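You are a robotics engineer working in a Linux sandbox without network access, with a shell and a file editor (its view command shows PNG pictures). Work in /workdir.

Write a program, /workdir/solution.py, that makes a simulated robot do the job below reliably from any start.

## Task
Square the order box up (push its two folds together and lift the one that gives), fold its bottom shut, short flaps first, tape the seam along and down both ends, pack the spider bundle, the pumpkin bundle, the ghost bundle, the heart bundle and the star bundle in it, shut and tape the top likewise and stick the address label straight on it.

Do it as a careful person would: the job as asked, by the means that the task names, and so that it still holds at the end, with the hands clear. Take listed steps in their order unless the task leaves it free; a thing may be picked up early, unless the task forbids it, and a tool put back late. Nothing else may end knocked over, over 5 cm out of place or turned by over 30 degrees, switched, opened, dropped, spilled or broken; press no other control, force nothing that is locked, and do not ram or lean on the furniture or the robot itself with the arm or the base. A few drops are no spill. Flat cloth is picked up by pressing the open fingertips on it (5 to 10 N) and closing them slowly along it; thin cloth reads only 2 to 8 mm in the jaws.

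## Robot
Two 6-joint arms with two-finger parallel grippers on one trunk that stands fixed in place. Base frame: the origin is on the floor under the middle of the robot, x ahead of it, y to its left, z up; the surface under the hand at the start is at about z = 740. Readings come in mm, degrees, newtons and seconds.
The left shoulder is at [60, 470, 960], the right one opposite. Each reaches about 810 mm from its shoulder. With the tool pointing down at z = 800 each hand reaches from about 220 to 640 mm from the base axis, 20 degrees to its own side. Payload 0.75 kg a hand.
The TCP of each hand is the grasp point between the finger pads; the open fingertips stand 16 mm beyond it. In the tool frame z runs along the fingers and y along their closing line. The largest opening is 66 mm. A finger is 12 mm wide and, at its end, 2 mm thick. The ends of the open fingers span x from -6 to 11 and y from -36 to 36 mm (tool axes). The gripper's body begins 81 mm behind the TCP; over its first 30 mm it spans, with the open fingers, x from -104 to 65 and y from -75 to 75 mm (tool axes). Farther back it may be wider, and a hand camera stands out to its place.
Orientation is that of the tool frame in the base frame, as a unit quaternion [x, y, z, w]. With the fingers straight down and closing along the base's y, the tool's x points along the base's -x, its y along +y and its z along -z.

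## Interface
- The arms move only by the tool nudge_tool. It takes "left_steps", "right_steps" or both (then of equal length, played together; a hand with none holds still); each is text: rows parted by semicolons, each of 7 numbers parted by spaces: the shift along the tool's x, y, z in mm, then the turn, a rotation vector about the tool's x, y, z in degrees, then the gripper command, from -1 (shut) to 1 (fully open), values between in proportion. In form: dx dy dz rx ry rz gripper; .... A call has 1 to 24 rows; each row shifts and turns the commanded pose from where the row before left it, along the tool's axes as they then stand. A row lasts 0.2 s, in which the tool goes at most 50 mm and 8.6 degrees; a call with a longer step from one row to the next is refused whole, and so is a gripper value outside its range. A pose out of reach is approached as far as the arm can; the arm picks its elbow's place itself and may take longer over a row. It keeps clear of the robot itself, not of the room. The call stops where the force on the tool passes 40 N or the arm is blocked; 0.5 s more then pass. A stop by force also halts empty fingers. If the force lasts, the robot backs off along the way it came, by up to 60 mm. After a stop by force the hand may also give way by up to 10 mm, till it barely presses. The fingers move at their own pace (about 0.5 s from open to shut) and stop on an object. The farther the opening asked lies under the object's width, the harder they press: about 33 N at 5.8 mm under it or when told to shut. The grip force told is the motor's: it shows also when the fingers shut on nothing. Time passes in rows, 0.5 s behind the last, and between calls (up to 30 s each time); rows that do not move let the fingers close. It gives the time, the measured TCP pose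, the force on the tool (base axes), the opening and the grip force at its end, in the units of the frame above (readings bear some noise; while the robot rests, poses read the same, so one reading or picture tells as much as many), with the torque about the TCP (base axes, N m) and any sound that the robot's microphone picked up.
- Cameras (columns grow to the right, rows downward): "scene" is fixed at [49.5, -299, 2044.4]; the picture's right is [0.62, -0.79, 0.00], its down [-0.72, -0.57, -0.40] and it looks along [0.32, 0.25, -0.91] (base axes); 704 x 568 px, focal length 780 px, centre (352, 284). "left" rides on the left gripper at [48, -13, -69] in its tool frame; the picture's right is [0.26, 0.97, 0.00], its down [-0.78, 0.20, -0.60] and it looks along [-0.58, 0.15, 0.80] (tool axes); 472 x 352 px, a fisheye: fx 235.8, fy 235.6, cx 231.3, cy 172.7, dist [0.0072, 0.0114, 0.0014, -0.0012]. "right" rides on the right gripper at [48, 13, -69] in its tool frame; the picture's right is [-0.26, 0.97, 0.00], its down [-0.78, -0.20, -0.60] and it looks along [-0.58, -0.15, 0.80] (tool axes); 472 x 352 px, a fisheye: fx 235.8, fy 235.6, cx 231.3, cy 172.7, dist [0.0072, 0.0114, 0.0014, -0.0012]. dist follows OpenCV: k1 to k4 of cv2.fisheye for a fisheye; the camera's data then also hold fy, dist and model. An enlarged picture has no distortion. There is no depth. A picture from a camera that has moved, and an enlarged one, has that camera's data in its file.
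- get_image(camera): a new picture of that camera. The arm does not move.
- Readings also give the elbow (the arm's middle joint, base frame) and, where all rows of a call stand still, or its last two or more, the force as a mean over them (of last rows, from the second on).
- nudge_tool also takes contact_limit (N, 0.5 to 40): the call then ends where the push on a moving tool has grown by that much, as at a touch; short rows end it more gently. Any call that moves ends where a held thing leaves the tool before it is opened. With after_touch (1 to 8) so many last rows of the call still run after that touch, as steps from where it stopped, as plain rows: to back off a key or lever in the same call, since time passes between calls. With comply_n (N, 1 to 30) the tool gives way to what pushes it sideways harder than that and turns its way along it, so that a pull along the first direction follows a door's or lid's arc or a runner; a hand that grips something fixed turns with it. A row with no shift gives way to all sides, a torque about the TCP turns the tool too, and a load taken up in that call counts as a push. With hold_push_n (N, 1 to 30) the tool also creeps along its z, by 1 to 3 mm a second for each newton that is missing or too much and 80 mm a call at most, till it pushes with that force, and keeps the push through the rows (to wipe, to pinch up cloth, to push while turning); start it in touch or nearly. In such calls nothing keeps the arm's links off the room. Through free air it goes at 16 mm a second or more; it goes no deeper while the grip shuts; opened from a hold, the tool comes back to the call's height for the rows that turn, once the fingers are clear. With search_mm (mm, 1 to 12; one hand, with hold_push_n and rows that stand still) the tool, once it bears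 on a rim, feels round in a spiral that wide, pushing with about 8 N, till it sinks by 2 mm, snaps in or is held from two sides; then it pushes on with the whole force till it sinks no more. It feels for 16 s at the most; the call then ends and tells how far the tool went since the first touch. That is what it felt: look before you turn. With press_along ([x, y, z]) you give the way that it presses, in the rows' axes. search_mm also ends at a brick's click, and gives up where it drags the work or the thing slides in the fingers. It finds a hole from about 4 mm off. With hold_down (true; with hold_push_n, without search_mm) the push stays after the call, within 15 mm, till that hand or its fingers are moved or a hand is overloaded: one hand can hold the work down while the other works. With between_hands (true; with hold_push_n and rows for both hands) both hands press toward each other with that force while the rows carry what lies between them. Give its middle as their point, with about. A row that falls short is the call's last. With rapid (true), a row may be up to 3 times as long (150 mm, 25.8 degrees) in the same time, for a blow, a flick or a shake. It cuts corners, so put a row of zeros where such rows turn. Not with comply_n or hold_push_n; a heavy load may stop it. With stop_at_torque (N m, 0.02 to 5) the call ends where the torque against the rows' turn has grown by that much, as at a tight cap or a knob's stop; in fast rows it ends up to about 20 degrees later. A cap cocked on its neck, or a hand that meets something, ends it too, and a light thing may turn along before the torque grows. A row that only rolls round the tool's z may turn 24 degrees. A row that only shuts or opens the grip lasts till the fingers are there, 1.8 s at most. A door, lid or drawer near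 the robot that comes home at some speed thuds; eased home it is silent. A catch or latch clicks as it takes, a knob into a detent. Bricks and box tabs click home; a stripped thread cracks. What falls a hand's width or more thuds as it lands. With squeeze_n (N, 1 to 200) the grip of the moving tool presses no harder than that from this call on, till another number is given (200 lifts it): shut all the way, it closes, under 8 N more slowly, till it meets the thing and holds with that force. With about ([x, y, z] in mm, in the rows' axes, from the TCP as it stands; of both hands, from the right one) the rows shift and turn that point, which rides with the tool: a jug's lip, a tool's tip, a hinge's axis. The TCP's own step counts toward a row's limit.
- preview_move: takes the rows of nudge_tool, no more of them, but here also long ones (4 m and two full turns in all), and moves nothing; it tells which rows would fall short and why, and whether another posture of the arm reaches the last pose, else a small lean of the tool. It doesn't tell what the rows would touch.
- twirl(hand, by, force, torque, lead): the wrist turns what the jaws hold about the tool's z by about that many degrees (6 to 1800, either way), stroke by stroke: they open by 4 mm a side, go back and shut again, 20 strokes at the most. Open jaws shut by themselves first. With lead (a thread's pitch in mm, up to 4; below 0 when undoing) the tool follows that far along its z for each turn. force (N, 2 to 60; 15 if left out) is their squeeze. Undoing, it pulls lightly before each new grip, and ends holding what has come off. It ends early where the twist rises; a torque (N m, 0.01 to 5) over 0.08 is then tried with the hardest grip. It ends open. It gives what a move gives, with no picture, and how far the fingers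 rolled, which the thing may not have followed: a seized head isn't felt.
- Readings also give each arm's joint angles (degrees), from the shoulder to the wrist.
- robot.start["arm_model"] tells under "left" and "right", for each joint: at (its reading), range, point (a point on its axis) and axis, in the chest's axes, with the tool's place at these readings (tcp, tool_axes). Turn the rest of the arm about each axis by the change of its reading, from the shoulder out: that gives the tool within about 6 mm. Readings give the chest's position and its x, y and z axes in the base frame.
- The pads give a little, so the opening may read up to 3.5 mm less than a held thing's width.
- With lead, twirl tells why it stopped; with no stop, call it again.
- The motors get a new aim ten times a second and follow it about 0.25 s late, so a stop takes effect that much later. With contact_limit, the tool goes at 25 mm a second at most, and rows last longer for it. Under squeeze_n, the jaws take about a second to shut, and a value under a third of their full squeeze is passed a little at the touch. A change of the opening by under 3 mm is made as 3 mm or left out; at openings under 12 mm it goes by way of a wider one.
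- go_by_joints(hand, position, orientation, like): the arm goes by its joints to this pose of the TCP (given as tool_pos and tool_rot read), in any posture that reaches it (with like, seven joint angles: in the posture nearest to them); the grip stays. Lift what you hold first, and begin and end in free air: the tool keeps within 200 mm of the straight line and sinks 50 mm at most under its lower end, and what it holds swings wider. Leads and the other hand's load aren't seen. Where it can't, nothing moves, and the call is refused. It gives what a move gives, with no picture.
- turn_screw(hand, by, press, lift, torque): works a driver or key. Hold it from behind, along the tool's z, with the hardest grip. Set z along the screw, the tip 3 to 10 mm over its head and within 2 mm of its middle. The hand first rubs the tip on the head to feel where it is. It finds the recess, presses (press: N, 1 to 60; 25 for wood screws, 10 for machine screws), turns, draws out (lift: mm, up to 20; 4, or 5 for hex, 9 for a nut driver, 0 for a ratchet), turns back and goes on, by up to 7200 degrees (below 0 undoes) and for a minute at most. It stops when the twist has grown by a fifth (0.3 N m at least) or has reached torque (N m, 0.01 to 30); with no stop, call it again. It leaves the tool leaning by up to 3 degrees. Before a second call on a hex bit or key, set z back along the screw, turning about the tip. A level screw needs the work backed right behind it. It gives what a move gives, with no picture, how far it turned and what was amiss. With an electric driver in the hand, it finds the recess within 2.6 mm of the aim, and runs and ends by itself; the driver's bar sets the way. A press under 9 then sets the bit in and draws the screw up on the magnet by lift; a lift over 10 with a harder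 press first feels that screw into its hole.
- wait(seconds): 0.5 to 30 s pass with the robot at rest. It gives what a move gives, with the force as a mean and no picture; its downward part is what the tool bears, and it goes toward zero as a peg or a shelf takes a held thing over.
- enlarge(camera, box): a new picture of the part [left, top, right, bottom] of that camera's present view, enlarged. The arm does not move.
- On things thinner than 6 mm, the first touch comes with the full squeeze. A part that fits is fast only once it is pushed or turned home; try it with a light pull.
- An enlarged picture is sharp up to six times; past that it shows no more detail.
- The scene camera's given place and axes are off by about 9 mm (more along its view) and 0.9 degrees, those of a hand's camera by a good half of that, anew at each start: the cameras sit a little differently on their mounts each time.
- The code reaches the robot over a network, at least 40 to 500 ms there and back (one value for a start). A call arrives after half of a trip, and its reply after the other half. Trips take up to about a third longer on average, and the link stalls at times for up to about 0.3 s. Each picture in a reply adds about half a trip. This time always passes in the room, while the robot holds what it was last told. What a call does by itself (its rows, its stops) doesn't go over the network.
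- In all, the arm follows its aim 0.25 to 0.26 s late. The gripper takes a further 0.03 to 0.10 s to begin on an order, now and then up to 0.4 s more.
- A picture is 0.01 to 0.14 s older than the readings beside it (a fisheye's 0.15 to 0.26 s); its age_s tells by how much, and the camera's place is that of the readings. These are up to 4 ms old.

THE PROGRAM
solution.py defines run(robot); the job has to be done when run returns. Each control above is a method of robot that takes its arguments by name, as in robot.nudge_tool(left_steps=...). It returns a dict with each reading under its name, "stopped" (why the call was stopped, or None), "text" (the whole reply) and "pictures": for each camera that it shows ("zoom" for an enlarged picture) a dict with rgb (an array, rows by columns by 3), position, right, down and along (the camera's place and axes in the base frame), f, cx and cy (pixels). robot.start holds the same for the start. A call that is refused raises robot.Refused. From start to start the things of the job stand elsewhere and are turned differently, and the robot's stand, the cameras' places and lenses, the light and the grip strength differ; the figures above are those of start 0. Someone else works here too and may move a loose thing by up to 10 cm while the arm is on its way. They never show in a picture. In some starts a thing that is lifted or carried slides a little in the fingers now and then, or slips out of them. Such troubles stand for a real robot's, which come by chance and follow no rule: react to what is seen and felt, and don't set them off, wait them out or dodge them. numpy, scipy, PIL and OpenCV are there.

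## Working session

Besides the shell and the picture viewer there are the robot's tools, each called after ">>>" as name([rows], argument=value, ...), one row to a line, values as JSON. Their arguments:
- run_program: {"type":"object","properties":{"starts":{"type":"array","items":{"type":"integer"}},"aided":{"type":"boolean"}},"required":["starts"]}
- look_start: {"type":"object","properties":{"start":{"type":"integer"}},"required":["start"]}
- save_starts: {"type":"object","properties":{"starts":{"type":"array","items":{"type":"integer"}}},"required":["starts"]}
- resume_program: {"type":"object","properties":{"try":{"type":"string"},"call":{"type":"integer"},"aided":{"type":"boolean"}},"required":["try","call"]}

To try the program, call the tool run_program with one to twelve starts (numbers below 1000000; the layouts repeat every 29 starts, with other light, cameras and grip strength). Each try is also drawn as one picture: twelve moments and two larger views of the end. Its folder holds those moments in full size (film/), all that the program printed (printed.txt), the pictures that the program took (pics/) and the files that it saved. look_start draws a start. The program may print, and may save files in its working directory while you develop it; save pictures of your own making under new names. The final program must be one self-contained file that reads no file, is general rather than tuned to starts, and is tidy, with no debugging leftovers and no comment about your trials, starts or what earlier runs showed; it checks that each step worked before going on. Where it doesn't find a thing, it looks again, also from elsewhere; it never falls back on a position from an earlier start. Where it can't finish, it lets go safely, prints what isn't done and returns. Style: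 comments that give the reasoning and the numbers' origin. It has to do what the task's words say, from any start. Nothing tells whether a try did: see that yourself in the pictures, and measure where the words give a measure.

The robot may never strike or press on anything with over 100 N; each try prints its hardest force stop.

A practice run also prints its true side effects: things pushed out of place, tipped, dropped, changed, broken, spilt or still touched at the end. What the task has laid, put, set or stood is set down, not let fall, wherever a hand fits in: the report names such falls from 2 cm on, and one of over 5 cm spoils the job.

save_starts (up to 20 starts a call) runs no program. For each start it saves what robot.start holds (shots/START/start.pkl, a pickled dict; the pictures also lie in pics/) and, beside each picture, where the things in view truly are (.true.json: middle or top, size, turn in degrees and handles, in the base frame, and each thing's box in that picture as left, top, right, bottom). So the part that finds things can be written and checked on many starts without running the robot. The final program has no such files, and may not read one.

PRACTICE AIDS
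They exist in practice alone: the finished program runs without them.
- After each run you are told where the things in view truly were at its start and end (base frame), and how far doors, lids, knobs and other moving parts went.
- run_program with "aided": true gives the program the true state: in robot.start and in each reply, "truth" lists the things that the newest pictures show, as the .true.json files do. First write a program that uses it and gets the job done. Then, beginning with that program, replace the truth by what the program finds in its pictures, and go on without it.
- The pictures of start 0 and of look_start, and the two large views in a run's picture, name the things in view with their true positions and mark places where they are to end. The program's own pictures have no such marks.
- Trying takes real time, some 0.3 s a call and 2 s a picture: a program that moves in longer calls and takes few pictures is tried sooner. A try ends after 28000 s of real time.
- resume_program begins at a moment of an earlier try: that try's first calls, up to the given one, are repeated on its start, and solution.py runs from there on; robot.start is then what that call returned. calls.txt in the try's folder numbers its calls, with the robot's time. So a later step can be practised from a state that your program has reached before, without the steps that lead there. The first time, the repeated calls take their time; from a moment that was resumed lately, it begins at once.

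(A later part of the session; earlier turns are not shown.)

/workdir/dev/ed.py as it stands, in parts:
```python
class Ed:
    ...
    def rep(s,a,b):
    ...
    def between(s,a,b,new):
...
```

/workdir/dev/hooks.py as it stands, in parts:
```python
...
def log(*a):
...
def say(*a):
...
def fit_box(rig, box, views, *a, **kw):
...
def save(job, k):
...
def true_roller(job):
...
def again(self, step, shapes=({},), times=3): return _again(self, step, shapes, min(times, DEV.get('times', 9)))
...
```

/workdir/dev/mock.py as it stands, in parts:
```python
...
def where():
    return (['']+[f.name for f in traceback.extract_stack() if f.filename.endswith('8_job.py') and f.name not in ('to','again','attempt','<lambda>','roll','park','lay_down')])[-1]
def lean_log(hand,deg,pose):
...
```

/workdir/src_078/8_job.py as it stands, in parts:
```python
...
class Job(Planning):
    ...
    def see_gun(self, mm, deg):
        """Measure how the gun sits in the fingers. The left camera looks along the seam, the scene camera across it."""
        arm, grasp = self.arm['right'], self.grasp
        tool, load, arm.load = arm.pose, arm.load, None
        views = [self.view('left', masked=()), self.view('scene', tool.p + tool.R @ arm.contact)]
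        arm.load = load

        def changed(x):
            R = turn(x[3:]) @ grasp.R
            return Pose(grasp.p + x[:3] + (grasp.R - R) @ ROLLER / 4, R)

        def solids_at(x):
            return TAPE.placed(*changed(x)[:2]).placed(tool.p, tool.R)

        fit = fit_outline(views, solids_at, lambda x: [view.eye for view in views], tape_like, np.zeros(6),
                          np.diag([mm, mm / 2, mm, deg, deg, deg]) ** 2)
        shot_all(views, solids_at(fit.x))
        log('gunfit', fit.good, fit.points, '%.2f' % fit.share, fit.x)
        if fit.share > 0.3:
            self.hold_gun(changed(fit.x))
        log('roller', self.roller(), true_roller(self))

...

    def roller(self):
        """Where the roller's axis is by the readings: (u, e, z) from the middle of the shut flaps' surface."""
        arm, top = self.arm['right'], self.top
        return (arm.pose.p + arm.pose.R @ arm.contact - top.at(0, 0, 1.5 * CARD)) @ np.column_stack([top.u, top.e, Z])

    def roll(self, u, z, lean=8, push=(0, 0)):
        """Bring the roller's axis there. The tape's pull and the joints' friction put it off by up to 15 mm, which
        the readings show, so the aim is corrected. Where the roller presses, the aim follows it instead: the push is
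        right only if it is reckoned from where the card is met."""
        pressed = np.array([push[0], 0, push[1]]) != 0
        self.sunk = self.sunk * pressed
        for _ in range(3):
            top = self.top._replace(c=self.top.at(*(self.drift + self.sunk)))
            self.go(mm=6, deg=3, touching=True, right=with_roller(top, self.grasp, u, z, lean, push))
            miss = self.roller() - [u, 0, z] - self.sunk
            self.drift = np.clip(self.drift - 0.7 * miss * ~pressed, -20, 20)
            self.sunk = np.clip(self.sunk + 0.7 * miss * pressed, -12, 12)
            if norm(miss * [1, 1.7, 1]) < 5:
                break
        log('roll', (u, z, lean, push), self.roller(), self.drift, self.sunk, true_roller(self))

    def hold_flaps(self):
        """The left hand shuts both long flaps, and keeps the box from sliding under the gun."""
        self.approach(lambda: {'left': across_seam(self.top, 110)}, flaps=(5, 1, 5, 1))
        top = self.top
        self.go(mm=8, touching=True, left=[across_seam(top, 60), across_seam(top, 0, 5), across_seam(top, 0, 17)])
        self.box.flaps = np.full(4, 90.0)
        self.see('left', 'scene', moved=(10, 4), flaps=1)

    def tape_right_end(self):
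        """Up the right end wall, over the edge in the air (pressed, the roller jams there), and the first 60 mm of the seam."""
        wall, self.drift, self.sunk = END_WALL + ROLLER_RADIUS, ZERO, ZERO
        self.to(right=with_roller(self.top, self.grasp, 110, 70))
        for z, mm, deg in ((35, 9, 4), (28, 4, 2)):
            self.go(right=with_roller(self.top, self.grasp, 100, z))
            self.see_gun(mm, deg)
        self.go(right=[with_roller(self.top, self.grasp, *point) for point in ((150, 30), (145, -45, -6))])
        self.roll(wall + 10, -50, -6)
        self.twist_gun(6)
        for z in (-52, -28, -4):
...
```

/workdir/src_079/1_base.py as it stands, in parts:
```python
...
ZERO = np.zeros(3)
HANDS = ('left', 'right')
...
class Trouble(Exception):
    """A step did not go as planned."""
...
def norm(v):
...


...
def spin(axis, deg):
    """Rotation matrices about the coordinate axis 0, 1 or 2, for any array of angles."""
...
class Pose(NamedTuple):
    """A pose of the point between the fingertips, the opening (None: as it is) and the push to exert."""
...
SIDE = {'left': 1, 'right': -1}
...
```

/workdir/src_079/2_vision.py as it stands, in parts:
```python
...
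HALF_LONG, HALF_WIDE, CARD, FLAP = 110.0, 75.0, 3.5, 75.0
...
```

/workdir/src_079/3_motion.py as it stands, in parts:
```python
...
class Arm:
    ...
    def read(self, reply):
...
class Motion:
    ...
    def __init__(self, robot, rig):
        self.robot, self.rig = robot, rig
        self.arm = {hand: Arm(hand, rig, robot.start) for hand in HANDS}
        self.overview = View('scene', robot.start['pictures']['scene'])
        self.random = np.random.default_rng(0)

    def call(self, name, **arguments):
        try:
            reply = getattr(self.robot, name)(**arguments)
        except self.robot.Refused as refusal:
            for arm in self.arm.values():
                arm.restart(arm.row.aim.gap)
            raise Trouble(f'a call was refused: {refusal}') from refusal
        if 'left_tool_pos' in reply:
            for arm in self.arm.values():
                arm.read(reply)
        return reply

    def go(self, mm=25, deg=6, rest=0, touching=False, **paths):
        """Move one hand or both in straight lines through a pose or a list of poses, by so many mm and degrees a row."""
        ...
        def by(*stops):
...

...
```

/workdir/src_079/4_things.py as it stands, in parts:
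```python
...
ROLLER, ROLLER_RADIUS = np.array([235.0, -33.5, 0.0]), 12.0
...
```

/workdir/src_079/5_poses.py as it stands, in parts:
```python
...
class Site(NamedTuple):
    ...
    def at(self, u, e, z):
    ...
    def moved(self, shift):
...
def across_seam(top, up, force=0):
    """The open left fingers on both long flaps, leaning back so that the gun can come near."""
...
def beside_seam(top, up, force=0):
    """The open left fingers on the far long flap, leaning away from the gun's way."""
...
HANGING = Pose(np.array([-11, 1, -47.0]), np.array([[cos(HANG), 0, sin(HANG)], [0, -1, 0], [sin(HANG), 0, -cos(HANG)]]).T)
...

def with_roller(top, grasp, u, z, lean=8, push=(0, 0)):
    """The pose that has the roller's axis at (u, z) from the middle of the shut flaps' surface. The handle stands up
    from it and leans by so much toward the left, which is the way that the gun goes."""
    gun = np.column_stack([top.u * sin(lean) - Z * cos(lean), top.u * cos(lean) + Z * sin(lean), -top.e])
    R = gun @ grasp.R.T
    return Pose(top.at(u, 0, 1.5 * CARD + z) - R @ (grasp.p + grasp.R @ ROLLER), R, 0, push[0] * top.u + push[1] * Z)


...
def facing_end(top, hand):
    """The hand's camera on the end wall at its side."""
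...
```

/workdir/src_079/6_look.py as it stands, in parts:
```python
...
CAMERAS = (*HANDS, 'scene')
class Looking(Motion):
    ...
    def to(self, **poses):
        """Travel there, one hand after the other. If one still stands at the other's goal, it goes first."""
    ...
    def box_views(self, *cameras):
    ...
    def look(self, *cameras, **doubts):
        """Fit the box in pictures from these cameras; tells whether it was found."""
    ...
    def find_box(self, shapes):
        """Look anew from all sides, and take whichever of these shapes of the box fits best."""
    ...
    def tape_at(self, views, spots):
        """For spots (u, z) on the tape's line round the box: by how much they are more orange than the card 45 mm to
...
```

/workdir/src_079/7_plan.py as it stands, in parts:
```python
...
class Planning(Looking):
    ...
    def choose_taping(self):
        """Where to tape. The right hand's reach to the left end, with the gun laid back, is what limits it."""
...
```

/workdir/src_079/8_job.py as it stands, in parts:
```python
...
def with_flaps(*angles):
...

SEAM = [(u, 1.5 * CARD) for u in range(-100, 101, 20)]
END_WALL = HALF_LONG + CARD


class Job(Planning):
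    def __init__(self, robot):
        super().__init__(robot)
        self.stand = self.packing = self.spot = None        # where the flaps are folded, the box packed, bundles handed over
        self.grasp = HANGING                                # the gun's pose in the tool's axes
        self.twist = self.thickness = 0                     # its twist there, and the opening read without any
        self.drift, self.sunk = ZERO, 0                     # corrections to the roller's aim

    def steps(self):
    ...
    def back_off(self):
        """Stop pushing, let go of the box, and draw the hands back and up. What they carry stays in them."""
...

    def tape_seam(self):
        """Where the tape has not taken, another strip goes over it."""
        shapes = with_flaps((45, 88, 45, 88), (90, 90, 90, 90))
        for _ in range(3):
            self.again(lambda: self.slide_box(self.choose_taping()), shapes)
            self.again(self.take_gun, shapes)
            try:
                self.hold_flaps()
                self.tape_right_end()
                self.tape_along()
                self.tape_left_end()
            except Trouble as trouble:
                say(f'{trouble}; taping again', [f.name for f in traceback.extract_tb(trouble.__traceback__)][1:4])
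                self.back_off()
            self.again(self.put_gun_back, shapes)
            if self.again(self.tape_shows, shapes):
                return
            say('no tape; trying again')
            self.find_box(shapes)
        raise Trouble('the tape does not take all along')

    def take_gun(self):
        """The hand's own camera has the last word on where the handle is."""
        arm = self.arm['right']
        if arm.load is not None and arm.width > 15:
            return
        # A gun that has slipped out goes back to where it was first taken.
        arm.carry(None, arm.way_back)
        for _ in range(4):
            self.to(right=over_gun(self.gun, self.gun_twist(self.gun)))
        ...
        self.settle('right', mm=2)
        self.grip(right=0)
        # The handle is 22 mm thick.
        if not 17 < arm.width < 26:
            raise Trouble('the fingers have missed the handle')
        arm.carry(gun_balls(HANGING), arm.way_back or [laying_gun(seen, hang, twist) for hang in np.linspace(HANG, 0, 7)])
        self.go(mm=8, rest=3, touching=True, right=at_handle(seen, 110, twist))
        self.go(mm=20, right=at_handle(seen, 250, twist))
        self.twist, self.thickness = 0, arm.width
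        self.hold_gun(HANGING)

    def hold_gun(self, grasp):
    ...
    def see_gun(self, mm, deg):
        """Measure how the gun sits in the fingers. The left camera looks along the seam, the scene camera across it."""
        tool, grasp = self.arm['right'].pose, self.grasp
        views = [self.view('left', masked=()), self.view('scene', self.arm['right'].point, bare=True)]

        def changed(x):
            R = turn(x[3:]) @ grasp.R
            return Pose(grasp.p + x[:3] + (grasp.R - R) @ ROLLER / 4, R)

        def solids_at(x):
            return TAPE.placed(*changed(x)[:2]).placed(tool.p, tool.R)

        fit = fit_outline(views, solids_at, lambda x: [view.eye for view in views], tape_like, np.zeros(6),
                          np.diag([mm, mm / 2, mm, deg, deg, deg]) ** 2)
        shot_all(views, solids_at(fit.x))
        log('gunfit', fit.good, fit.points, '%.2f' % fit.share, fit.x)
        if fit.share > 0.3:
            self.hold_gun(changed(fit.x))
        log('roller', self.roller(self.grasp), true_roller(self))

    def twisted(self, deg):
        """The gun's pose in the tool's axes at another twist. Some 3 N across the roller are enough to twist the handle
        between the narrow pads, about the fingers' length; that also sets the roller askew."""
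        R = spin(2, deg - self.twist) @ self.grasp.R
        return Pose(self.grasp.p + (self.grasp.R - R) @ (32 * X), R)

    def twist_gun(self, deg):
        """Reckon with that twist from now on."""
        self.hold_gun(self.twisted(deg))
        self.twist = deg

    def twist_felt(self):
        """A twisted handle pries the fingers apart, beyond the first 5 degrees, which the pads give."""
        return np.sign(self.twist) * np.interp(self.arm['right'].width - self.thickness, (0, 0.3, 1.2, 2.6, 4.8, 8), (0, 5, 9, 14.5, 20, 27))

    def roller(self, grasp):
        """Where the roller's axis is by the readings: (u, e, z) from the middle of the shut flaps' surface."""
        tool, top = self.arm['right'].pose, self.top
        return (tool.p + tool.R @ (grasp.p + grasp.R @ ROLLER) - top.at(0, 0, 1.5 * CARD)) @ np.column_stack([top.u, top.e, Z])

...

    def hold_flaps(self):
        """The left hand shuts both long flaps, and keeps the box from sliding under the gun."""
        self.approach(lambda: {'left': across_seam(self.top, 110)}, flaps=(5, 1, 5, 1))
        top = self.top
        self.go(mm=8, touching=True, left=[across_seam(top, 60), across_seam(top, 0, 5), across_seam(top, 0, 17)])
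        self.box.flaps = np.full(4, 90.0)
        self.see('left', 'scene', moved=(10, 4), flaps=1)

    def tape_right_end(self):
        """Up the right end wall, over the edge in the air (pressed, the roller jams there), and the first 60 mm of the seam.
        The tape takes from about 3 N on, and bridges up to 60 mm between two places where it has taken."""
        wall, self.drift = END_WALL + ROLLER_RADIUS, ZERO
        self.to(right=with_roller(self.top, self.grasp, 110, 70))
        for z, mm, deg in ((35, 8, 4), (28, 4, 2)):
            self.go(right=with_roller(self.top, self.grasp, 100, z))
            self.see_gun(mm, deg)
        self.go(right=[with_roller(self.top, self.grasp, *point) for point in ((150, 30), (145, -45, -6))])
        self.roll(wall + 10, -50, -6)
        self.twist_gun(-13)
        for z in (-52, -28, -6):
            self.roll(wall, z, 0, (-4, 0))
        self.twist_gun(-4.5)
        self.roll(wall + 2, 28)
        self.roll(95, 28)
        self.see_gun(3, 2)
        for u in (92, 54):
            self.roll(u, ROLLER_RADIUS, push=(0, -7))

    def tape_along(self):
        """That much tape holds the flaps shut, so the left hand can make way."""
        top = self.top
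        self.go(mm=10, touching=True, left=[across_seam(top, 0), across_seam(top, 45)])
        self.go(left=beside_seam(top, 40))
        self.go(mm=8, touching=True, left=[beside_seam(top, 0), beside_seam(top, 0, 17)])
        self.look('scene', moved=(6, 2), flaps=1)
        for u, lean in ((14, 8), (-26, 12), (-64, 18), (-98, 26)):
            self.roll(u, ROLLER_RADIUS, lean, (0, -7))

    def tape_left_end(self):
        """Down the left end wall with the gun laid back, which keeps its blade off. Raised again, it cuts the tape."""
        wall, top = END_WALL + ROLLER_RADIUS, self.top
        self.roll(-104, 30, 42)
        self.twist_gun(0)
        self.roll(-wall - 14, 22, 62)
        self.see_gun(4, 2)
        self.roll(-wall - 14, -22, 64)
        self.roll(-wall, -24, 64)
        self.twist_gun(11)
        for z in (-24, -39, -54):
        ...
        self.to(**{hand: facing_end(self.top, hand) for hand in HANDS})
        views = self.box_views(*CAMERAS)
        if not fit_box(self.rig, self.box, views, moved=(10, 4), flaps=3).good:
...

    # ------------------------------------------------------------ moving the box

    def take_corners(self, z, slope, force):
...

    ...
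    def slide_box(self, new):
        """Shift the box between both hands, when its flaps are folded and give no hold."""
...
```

```bash
cd /workdir; python3 - <<'EOF'
exec(open('/workdir/dev/ed.py').read())
m=Ed('3_motion.py')
m.rep("""        self.random = np.random.default_rng(0)
""","""        self.random = np.random.default_rng(0)
        self.heard = ''
""")
m.rep("""        if 'left_tool_pos' in reply:
""","""        self.heard += reply.get('heard') or ''
        if 'left_tool_pos' in reply:
""")
m.save()
j=Ed('8_job.py')
j.rep("""SEAM = [(u, 1.5 * CARD) for u in range(-100, 101, 20)]
END_WALL = HALF_LONG + CARD
""","""SEAM = [(u, 1.5 * CARD) for u in range(-108, 109, 9)]
END_WALL = HALF_LONG + CARD
ON_WALL = END_WALL + ROLLER_RADIUS
""")
j.rep("""        self.grasp = HANGING                                # the gun's pose in the tool's axes
        self.twist = self.thickness = 0                     # its twist there, and the opening read without any
        self.drift, self.sunk = ZERO, 0                     # corrections to the roller's aim
""","""        self.grasp, self.twist = HANGING, 0                 # the gun's pose in the tool's axes, and its twist there
        self.aside, self.drift, self.sunk = 0, ZERO, 0      # the roller's aim beside the seam, and corrections to it
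        self.taken = set()                                  # the stretches of the end walls where the tape has taken
""")
j.between("    def tape_seam(self):","    def take_gun(self):",'''    def tape_seam(self):
        """Where the tape has not taken, another strip goes over it. It takes within some 14 mm of the seam only, and
        the gun swings toward the robot when it is pressed, so the roller is aimed a little beyond."""
        shapes, self.taken = with_flaps((45, 88, 45, 88), (90, 90, 90, 90)), set()
        for self.aside in (7, 13, 2, 10, 5):
            self.again(lambda: self.slide_box(self.choose_taping()), shapes)
            self.again(self.take_gun, shapes)
            try:
                self.hold_flaps()
                self.tape_right_end()
                self.tape_along()
                self.tape_left_end()
            except Trouble as trouble:
                say(f'{trouble}; taping again', [f.name for f in traceback.extract_tb(trouble.__traceback__)][1:4])
                self.back_off()
            self.again(self.put_gun_back, shapes)
            bare = self.again(self.bare_spots, shapes)
            # One spot alone may be lost in a glint.
            if not (bare[1:] & bare[:-1]).any() and len(self.taken) == 4:
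                return
            say('no tape; trying again', self.taken)
            self.find_box(shapes)
        if bare.sum() > 5:
            raise Trouble('the tape does not take all along')
        print('A short stretch of the tape may not have taken.')

''')
j.rep("""        self.twist, self.thickness = 0, arm.width
""","""        self.twist = 0
""")
j.between("    def twisted(self, deg):","    def roller(self, grasp):",'''    def twist_gun(self, deg):
        """Reckon with another twist. Some 3 N across the roller are enough to twist the handle between the narrow
        pads by 8 to 11 degrees, about the fingers' length; that also sets the roller askew."""
        R = spin(2, deg - self.twist) @ self.grasp.R
        self.hold_gun(Pose(self.grasp.p + (self.grasp.R - R) @ (32 * X), R))
        self.twist = deg

''')
j.between("    def roller(self, grasp):","    def hold_flaps(self):",'''    def roller(self):
        """Where the roller's axis is by the readings: (u, e, z) from the middle of the shut flaps' surface."""
        top = self.top
        return (self.arm['right'].point - top.at(0, 0, 1.5 * CARD)) @ np.column_stack([top.u, top.e, Z])

    def lead_roller(self, u, heights, lean, force=0):
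        """Move it through these heights, with the corrections made so far. Gives what it misses the last one by."""
        top = self.top.moved((self.aside + self.drift[1]) * self.top.e + self.drift[0] * self.top.u + (self.drift[2] + self.sunk) * Z)
        self.go(mm=6, deg=3, touching=True, right=[with_roller(top, self.grasp, u, z, lean, force) for z in heights])
        return self.roller() - [u, self.aside, heights[-1] + self.sunk]

    def roll(self, u, z, lean=8, force=0):
        """Bring the roller's axis there. The tape's pull and the joints' friction put it off by up to 15 mm, which
        the readings show, so the aim is corrected. Pressing down, the aim follows the roller's height instead."""
        self.sunk *= force > 0
        for _ in range(4):
            miss = self.lead_roller(u, [z], lean, force)
            self.sunk = np.clip(self.sunk + 0.7 * miss[2] * (force > 0), -12, 12)
            self.drift = np.clip(self.drift - 0.7 * miss * [1, 1, force == 0], -24, 24)
            if norm(miss * [1, 1.7, 1]) < 5:
                break
        log('roll', (u, z, lean, force), self.roller(), self.drift, '%.0f' % self.sunk, true_roller(self))

    def press_end(self, side, lean, *heights):
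        """Roll over an end wall from height to height, 3 mm deeper each time (1.3 N), until the tape is heard to
        come off the roll on each stretch. It takes from about 3 N on, and at twice that the gun slips in the fingers."""
        for stretch in zip(heights, heights[1:]):
            for _ in range(10):
                self.heard = ''
                miss = self.lead_roller(side * ON_WALL, stretch, lean)
                self.drift = self.drift - [3 * side, 0.7 * miss[1], 0.7 * miss[2]]
                log('press', side, stretch, self.roller(), self.drift, 'F%.0f' % (self.arm['right'].force @ self.top.u), true_roller(self), self.heard)
                if 'rip' in self.heard:
                    self.taken.add(stretch)
                    break
            else:
                return

''')
j.between("    def tape_right_end(self):","    # ------------------------------------------------------------ moving the box",'''    def tape_right_end(self):
        """Up the right end wall, over the edge in the air (pressed, the roller jams there), and the first 60 mm of the seam.
        The tape bridges up to 60 mm between two places where it has taken."""
        self.drift = ZERO
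        self.to(right=with_roller(self.top, self.grasp, 110, 70))
        for z, mm, deg in ((35, 8, 4), (28, 4, 2)):
            self.go(right=with_roller(self.top, self.grasp, 100, z))
            self.see_gun(mm, deg)
        self.go(right=[with_roller(self.top, self.grasp, *point) for point in ((150, 30), (145, -45, -6))])
        self.roll(ON_WALL + 10, -54, -6)
        free = self.drift
        self.twist_gun(-11)
        self.press_end(1, 0, -56, -31, -7)
        self.twist_gun(-3)
        self.drift = np.r_[free[0], self.drift[1:]]
        self.roll(ON_WALL + 2, 28)
        self.roll(95, 28)
        self.see_gun(3, 3)
        self.twist_gun(0)
        for u in (95, 56):
            self.roll(u, ROLLER_RADIUS, force=7)

    def tape_along(self):
        """That much tape holds the flaps shut, so the left hand can make way."""
        top = self.top
        self.go(mm=10, touching=True, left=[across_seam(top, 0), across_seam(top, 45)])
        self.go(left=beside_seam(top, 40))
        self.go(mm=8, touching=True, left=[beside_seam(top, 0), beside_seam(top, 0, 17)])
        self.look('scene', moved=(6, 2), flaps=1)
        for u, lean in ((16, 8), (-24, 12), (-62, 18), (-95, 26)):
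            self.roll(u, ROLLER_RADIUS, lean, 7)

    def tape_left_end(self):
        """Down the left end wall with the gun laid back, which keeps its blade off. Raised again, it cuts the tape."""
        top = self.top
        self.roll(-104, 30, 42)
        self.roll(-ON_WALL - 14, 22, 62)
        self.see_gun(4, 2)
        self.roll(-ON_WALL - 14, -18, 64)
        free = self.drift
        self.lead_roller(-ON_WALL - 4, [-18], 64)
        self.twist_gun(8.5)
        self.press_end(-1, 61, -16, -35, -60)
        for lean in (42, 28):
            self.lead_roller(-ON_WALL - 7, [-57], lean)
        self.drift = free
        self.roll(-ON_WALL - 30, -50, 30)
        self.roll(-ON_WALL - 100, -10, 20)
        self.roll(-ON_WALL - 70, 70)
        self.go(mm=10, left=[beside_seam(top, 0), beside_seam(top, 60)])

    def bare_spots(self):
        """For a row of spots up the left end, along the seam and down the right end: whether they lack tape."""
        self.to(**{hand: facing_end(self.top, hand) for hand in HANDS})
        views = self.box_views(*CAMERAS)
        if not fit_box(self.rig, self.box, views, moved=(10, 4), flaps=3).good:
            raise Trouble('the box does not look as it should')
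        left, right = (self.tape_at([view], [(-SIDE[hand] * END_WALL, z) for z in range(-3, -53, -7)]) for hand, view in zip(HANDS, views))
        return np.r_[left[::-1], self.tape_at(views, SEAM), right] < 0.15

''')
j.rep("log('roller', self.roller(self.grasp), true_roller(self))","log('roller', self.roller(), true_roller(self))")
j.save()
p=Ed('5_poses.py')
p.rep("def with_roller(top, grasp, u, z, lean=8, push=(0, 0)):","def with_roller(top, grasp, u, z, lean=8, force=0):")
p.rep("R, 0, push[0] * top.u + push[1] * Z)","R, 0, -force * Z)")
p.save()
EOF
cat dev/ed.py | head -20; grep -n "twisted\|twist_felt\|thickness\|tape_shows" src/*.py dev/hooks.py | cut -c1-150; awk '$1>=735 && $1<=830' runs/079_start34/log.txt | grep -v " fit \|settle" | cut -c1-210
```

```text
class Ed:
    def __init__(s,p): s.p='/workdir/src/'+p; s.s=open(s.p).read()
    def rep(s,a,b):
        assert s.s.count(a)==1, (s.s.count(a), a); s.s=s.s.replace(a,b); return s
    def between(s,a,b,new):
        assert s.s.count(a)==1, (s.s.count(a), a); i=s.s.index(a); j=s.s.index(b,i); s.s=s.s[:i]+new+s.s[j:]; return s
    def save(s): open(s.p,'w').write(s.s)
src/2_vision.py:336:# The long flaps are hinged one thickness farther out than the short ones, so that they lie on top.
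src/5_poses.py:123:    """Fingers at the gun's handle, as near to the heavy roll as they fit, and twisted by so much against it."""
dev/hooks.py:113:    return 'tw %.1f/%.1f sw %.1f dw %.1f true %s boxoff %s' % (tw, job.twist, swing, arm.width - job.thickness, (r - m) @ np.column_s
735 lay_down/grip l [315  42 754] err [0.8 2.  2.6] F [0 1 0] w 66 q [ 68  40  92 -32  42  91]
736 hand_over/lay_down l [312  39 841] err [-1.8 -1.2 -0. ] F [ 1  0 -2] w 66 q [ 69  31  89 -26  53  83]
737 attempt/stow l [ 326  270 1003] err [-4.3 -0.4  2.6] F [ 4  0 -1] w 66 q [ -3  -1 140  84  81  41]
738 stow/take_bundle r [288  34 825] err [ 7.4 -5.8 -6.5] F [-2 -6  0] w 66 q [ 73  43  70 -23  62  85]
739 refine ghost [298.1  40.9  90. ] 0.55
739 seen ghost [298.1  40.9  90. ] ([306.0, 43.0, 755.0], None, 90.0, 0)
740 stow/take_bundle r [299  43 793] err [2.  2.3 3.1] F [-2 -5  1] w 66 q [ 72  47  68 -23  58  86]
742 stow/take_bundle r [310  40 759] err [-1.4 -1.1  1.5] F [-2 -6  3] w 66 q [ 71  51  68 -23  55  86]
743 take_bundle/grip r [312  43 760] err [0.7 1.9 2. ] F [-1 -2  4] w 53 q [ 71  51  67 -24  55  86]
744 stow/take_bundle r [310  40 819] err [-0.7 -1.  -9. ] F [ 0  0 -3] w 53 q [ 71  46  65 -21  63  82]
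744 held 52.7 ([306.0, 41.0, 814.0], None, 89.0, 1)
745 stow/approach r [ 410 -113  978] err [-5.9  1.1  8.5] F [3 5 0] w 53 q [ 49   9  98 -13  43  76]
749 attempt/stow r [ 417 -114  944] err [0.7 0.  4.6] F [-1  1  2] w 53 q [ 49  11 101 -15  37  78]
751 attempt/stow r [ 418 -117  850] err [ 1.9 -2.8  0.8] F [0 0 0] w 53 q [ 48  20 108 -25  24  90]
755 attempt/stow r [ 416 -114  800] err [-0.6 -0.4  5.6] F [0 1 1] w 53 q [ 49  27 110 -37  17 102]
756 attempt/stow r [ 414 -117  783] err [-1.7 -2.7  3.2] F [-1 -1  1] w 53 q [ 49  29 110 -41  15 106]
757 stow/grip r [ 415 -115  782] err [-1.7 -1.5  3.1] F [-1 -1  1] w 66 q [ 49  29 110 -41  15 106]
758 attempt/stow r [ 414 -111  972] err [-2.6  3.   2.3] F [ 0  1 -3] w 66 q [ 49  10  97 -12  43  74]
759   peek front [ 438. -179.  787.] yaw -102.0 tilt 90 bt=-0 b=92 fb=90 ft=1 lb=90 lt=0 l=88 rt=-0
759 stowed u -66 e 36 z [747.0, 778.0] yaw 175 tilt 0
760 ===== 9 pack the heart bundle
760 how (0, 23, 0, 0) 8.95
762 hand_over/take_bundle l [296 282 836] err [-3.2  1.8 -2.8] F [ 1 -1  1] w 66 q [ 24   0 138  35  36 -94]
763 refine heart [300.4 256.1 268. ] 0.78
763 seen heart [300.4 256.1 268. ] ([304.0, 254.0, 769.0], None, -92.0, 0)
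764 hand_over/take_bundle l [301 264 798] err [0.3 0.1 1. ] F [-4  2  2] w 66 q [  27    9  137   44   29 -104]
765 hand_over/take_bundle l [300 248 765] err [-0.2 -2.1  0. ] F [-1  1  2] w 66 q [  30   17  137   54   23 -112]
766 take_bundle/grip l [302 248 765] err [ 1.5 -2.2 -0.2] F [-4  0  4] w 52 q [  30   17  136   53   24 -112]
767   STOP stopped in row 5 (left hand): the held thing left the tool; the commanded pose is now the measured one
767 hand_over/take_bundle l [301 250 837] err [0. 0. 0.] F [-1  0  0] w 0 q [ 29   3 134  35  35 -90]
767 stopped in row 5 (left hand): the held thing left the tool; the commanded pose is now the measured one; trying again ['attempt', 'hand_over', 'take_bundle']
768 again/back_off r [ 413 -111  977] err [-1.   0.6 -0. ] F [-1  0 -2] w 66 q [ 49   9  97 -12  43  74]
769 again/back_off r [ 406 -115  992] err [ 0.4  2.  -7.7] F [ 0  0 -3] w 66 q [ 50   7  96 -12  47  74]
770 again/back_off r [ 405 -114  993] err [ 0.3  2.2 -6.7] F [ 1  2 -2] w 66 q [ 50   7  96 -12  47  73]
771 again/back_off l [304 250 838] err [ 2.5 -0.6  0.4] F [2 0 0] w 0 q [ 29   3 134  35  35 -90]
772 again/back_off l [305 249 847] err [ 4.1 -1.   5.2] F [ 0 -1 -3] w 0 q [ 29   2 134  34  36 -89]
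773 again/back_off l [303 251 946] err [1.4 0.7 4.8] F [ 2  0 -3] w 0 q [ 30 -11 125  24  54 -74]
774 find_box/park l [ 270  660 1001] err [-0.5 -0.1  1. ] F [ 0  0 -2] w 0 q [-43 -15 114   1  78 -43]
776 find_box/park r [ 272 -656 1002] err [1.9 4.  1.9] F [ 2 -2  1] w 66 q [-44 -14 113   5  79 -44]
778 glance/look_from r [ 322 -374  973] err [ 1.6 -2.  -2.8] F [ 0 -1  1] w 66 q [-16   2 122  51  91 -23]
780 glance/park r [ 271 -658 1004] err [1.2 2.  3.9] F [ 1 -1 -2] w 66 q [-43 -14 112   4  80 -44]
780 found [ 356.6 -165.7 -102.1] {'lying': False, 'shear': np.float64(92.28866415247762), 'flaps': array([-0.3, -2.1,  0.4, -0.8]), 'far_flaps': 90}
781 locate_bundles/park l [ 268  661 1004] err [-1.6  0.9  4.4] F [-1 -1 -3] w 66 q [-43 -15 114   0  78 -43]
782 locate_bundles/park r [ 273 -662 1004] err [ 2.9 -2.   3.9] F [ 2 -2  1] w 66 q [-43 -14 112   4  79 -43]
784 find star (array([294.7, 161.4, 270. ]), 0.6383607983589172)
784 find heart (array([151.7,  73. ,  90. ]), 0.30441218614578247)
784 refine star [294.2 160.9 268. ] 0.69
784 locate star (array([294.2, 160.9, 268. ]), 784.0) ([301.0, 160.0, 769.0], None, -92.0, 0)
784 refine heart [151.2  80.2  90. ] 0.12
784 locate heart (None, 771.0) ([200.0, 237.0, 755.0], None, -32.0, 180)
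784 seek next bundle {Bundle(name='star', closing=0, length=54, flat=-7, slot=(-1, -1), half=(0, -20, 18, -27, 17, -19, 21, -18, 21, -2, 29, 7, 10, 12, 0, 27), only_right=()): (array([294.2, 160.9, 268. ]), 784
785 glance/look_from l [ 321  245 1008] err [-2.  -1.8 -5.9] F [0 1 1] w 66 q [ 15  -7 117  46  72  40]
787 glance/park l [269 661 998] err [-0.9  1.1 -1.9] F [ 0  1 -2] w 66 q [-43 -14 114   1  78 -43]
787 find star (array([294.7, 160.1, 270. ]), 0.6917020082473755)
787 find heart (array([198.5, 238.1, 145. ]), 0.3294738531112671)
787 refine star [294.9 160.3 268. ] 0.71
787 locate star (array([294.9, 160.3, 268. ]), 784.0) ([301.0, 160.0, 769.0], None, -92.0, 0)
787 refine heart [195.9 235.5 147. ] 0.50
787 locate heart (array([195.9, 235.5, 147. ]), 771.0) ([200.0, 237.0, 755.0], None, -32.0, 180)
787 seek next bundle {Bundle(name='star', closing=0, length=54, flat=-7, slot=(-1, -1), half=(0, -20, 18, -27, 17, -19, 21, -18, 21, -2, 29, 7, 10, 12, 0, 27), only_right=()): (array([294.9, 160.3, 268. ]), 784
788 glance/look_from l [ 323  367 1015] err [-0.8  0.9  0.9] F [ 0 -1  2] w 66 q [ -8  -9 118  41  88  25]
790 glance/park l [272 660 999] err [ 1.7 -0.3 -1.5] F [ 1  1 -2] w 66 q [-43 -14 114   1  78 -43]
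790 find star (array([294.7, 160.1, 270. ]), 0.6917020082473755)
790 find heart (array([198.5, 238.1, 145. ]), 0.3294738531112671)
790 refine star [294.9 160.3 268. ] 0.71
790 locate star (array([294.9, 160.3, 268. ]), 784.0) ([301.0, 160.0, 769.0], None, -92.0, 0)
790 refine heart [195.9 235.5 147. ] 0.50
790 locate heart (array([195.9, 235.5, 147. ]), 771.0) ([200.0, 237.0, 755.0], None, -32.0, 180)
790 seek next bundle {Bundle(name='star', closing=0, length=54, flat=-7, slot=(-1, -1), half=(0, -20, 18, -27, 17, -19, 21, -18, 21, -2, 29, 7, 10, 12, 0, 27), only_right=()): (array([294.9, 160.3, 268. ]), 784
791 glance/look_from l [ 317  123 1016] err [-6.3 -3.3  2.8] F [-2  2 -1] w 66 q [ 35   1 106  46  60  56]
793 glance/park l [267 661 997] err [-2.9  0.9 -2.9] F [3 3 1] w 66 q [-44 -14 114   1  78 -44]
793 find star (array([294.7, 160.1, 270. ]), 0.6776323318481445)
793 find heart (array([198.5, 238.1, 145. ]), 0.3294738531112671)
793 refine star [294.9 159.6 268. ] 0.70
793 locate star (array([294.9, 159.6, 268. ]), 784.0) ([301.0, 160.0, 769.0], None, -92.0, 0)
793 refine heart [195.9 235.5 147. ] 0.50
793 locate heart (array([195.9, 235.5, 147. ]), 771.0) ([200.0, 237.0, 755.0], None, -32.0, 180)
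793 seek next bundle {Bundle(name='star', closing=0, length=54, flat=-7, slot=(-1, -1), half=(0, -20, 18, -27, 17, -19, 21, -18, 21, -2, 29, 7, 10, 12, 0, 27), only_right=()): (array([294.9, 159.6, 268. ]), 784
794 glance/look_from l [ 410  242 1014] err [-3.4 -3.8  0.5] F [-4  1  0] w 66 q [12  8 98 45 77 41]
796 glance/park l [268 658 999] err [-1.7 -2.1 -0.7] F [2 3 0] w 66 q [-43 -14 114   1  79 -43]
796 find star (array([294.7, 160.1, 270. ]), 0.6776323318481445)
796 find heart (array([198.5, 238.1, 145. ]), 0.3294738531112671)
796 refine star [294.9 159.6 268. ] 0.70
796 locate star (array([294.9, 159.6, 268. ]), 784.0) ([301.0, 160.0, 769.0], None, -92.0, 0)
796 refine heart [195.9 235.5 147. ] 0.50
796 locate heart (array([195.9, 235.5, 147. ]), 771.0) ([200.0, 237.0, 755.0], None, -32.0, 180)
796 seek next bundle {Bundle(name='star', closing=0, length=54, flat=-7, slot=(-1, -1), half=(0, -20, 18, -27, 17, -19, 21, -18, 21, -2, 29, 7, 10, 12, 0, 27), only_right=()): (array([294.9, 159.6, 268. ]), 784
797 glance/look_from r [ 398 -178  951] err [  2.2  -2.5 -14.7] F [-4 -3 -1] w 66 q [26 19 86 32 78 89]
799 glance/park r [ 267 -655 1002] err [-3.   5.4  2.3] F [ 4 -3  0] w 66 q [-44 -15 113   5  80 -44]
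799 find heart (array([ 383.9, -240.5,  105. ]), 0.42128339409828186)
799 in box {Bundle(name='heart', closing=90, length=61, flat=0, slot=(1, -1), half=(0, -27, 4, -20, 23, -20, 23, -3, 29, 4, 30, 14, 24, 23, 16, 26, 9, 25, 0, 17), only_right=()): array([ 383.9, -240.5,  105. ])
799 ===== 10 pack the star bundle
799 how (0, 23, 0, 0) 8.95
801 hand_over/take_bundle l [314 155 840] err [ 1.7 -4.8  1.5] F [-2  4  1] w 66 q [  44   30   90   14   75 -144]
802 refine star [295.1 160.4 268. ] 0.54
802 seen star [295.1 160.4 268. ] ([301.0, 160.0, 769.0], None, -92.0, 0)
803 hand_over/take_bundle l [294 162 796] err [-1.4  1.8 -1.7] F [1 1 2] w 66 q [  45   32   96   16   68 -145]
807 hand_over/take_bundle l [283 160 769] err [ 1.1 -1.3  3.7] F [1 0 2] w 66 q [  46   35   99   17   63 -147]
809 take_bundle/grip l [281 161 764] err [-1.4 -0.3 -1.4] F [0 0 2] w 52 q [  46   35   99   17   62 -147]
810 hand_over/take_bundle l [283 161 833] err [ 0.7 -0.3 -1.5] F [ 0 -1 -4] w 52 q [  46   27   97   16   72 -143]
810 held 52.0 ([302.0, 160.0, 838.0], None, -91.0, 0)
812 hand_over/lay_down l [314  41 827] err [1.2 1.2 1.4] F [-1  4  0] w 52 q [ 69  32  91 -28  51  85]
813 hand_over/lay_down l [313  43 765] err [-0.2  2.8 -0.9] F [ 0 -2  1] w 52 q [ 69  38  92 -31  43  90]
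814 hand_over/lay_down l [313  45 750] err [ 0.   4.7 -0.5] F [-1  4  2] w 52 q [ 69  40  92 -32  43  91]
815 lay_down/grip l [313  43 750] err [-0.   2.5 -1.2] F [0 1 0] w 66 q [ 69  40  92 -32  42  91]
816 hand_over/lay_down l [312  41 836] err [-1.3  0.5 -5.5] F [ 0  0 -3] w 66 q [ 69  31  90 -27  52  83]
817 attempt/stow l [ 329  271 1005] err [-1.4  1.1  5.3] F [ 4  0 -1] w 66 q [ -3  -1 140  85  81  40]
819 stow/take_bundle r [280  35 816] err [  0.4  -5.3 -15.4] F [1 1 2] w 66 q [ 74  44  69 -23  63  86]
820 refine star [299.5  43.   90. ] 0.67
820 seen star [299.5  43.   90. ] ([306.0, 45.0, 755.0], None, 91.0, 0)
821 stow/take_bundle r [298  44 789] err [ 0.4  1.2 -1.3] F [-2 -6  1] w 66 q [ 72  48  68 -23  58  86]
822 stow/take_bundle r [313  41 758] err [ 1.4 -1.8 -0.5] F [-2 -5  2] w 66 q [ 71  52  67 -24  56  86]
823 take_bundle/grip r [314  45 758] err [2.6 1.9 0.3] F [1 1 0] w 40 q [ 71  52  66 -24  55  86]
824 stow/take_bundle r [311  41 818] err [ -0.7  -1.9 -10.3] F [ 0  1 -3] w 40 q [ 71  46  65 -21  62  82]
824 held 39.6 ([296.0, 42.0, 815.0], None, 89.0, 1)
826 stow/approach r [323 -93 980] err [-0.7  2.1 10.4] F [0 1 1] w 40 q [  40   16   86   36   75 -140]
830 attempt/stow r [321 -94 942] err [-2.7  0.6  3. ] F [1 0 2] w 40 q [  40   19   90   37   71 -143]
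```

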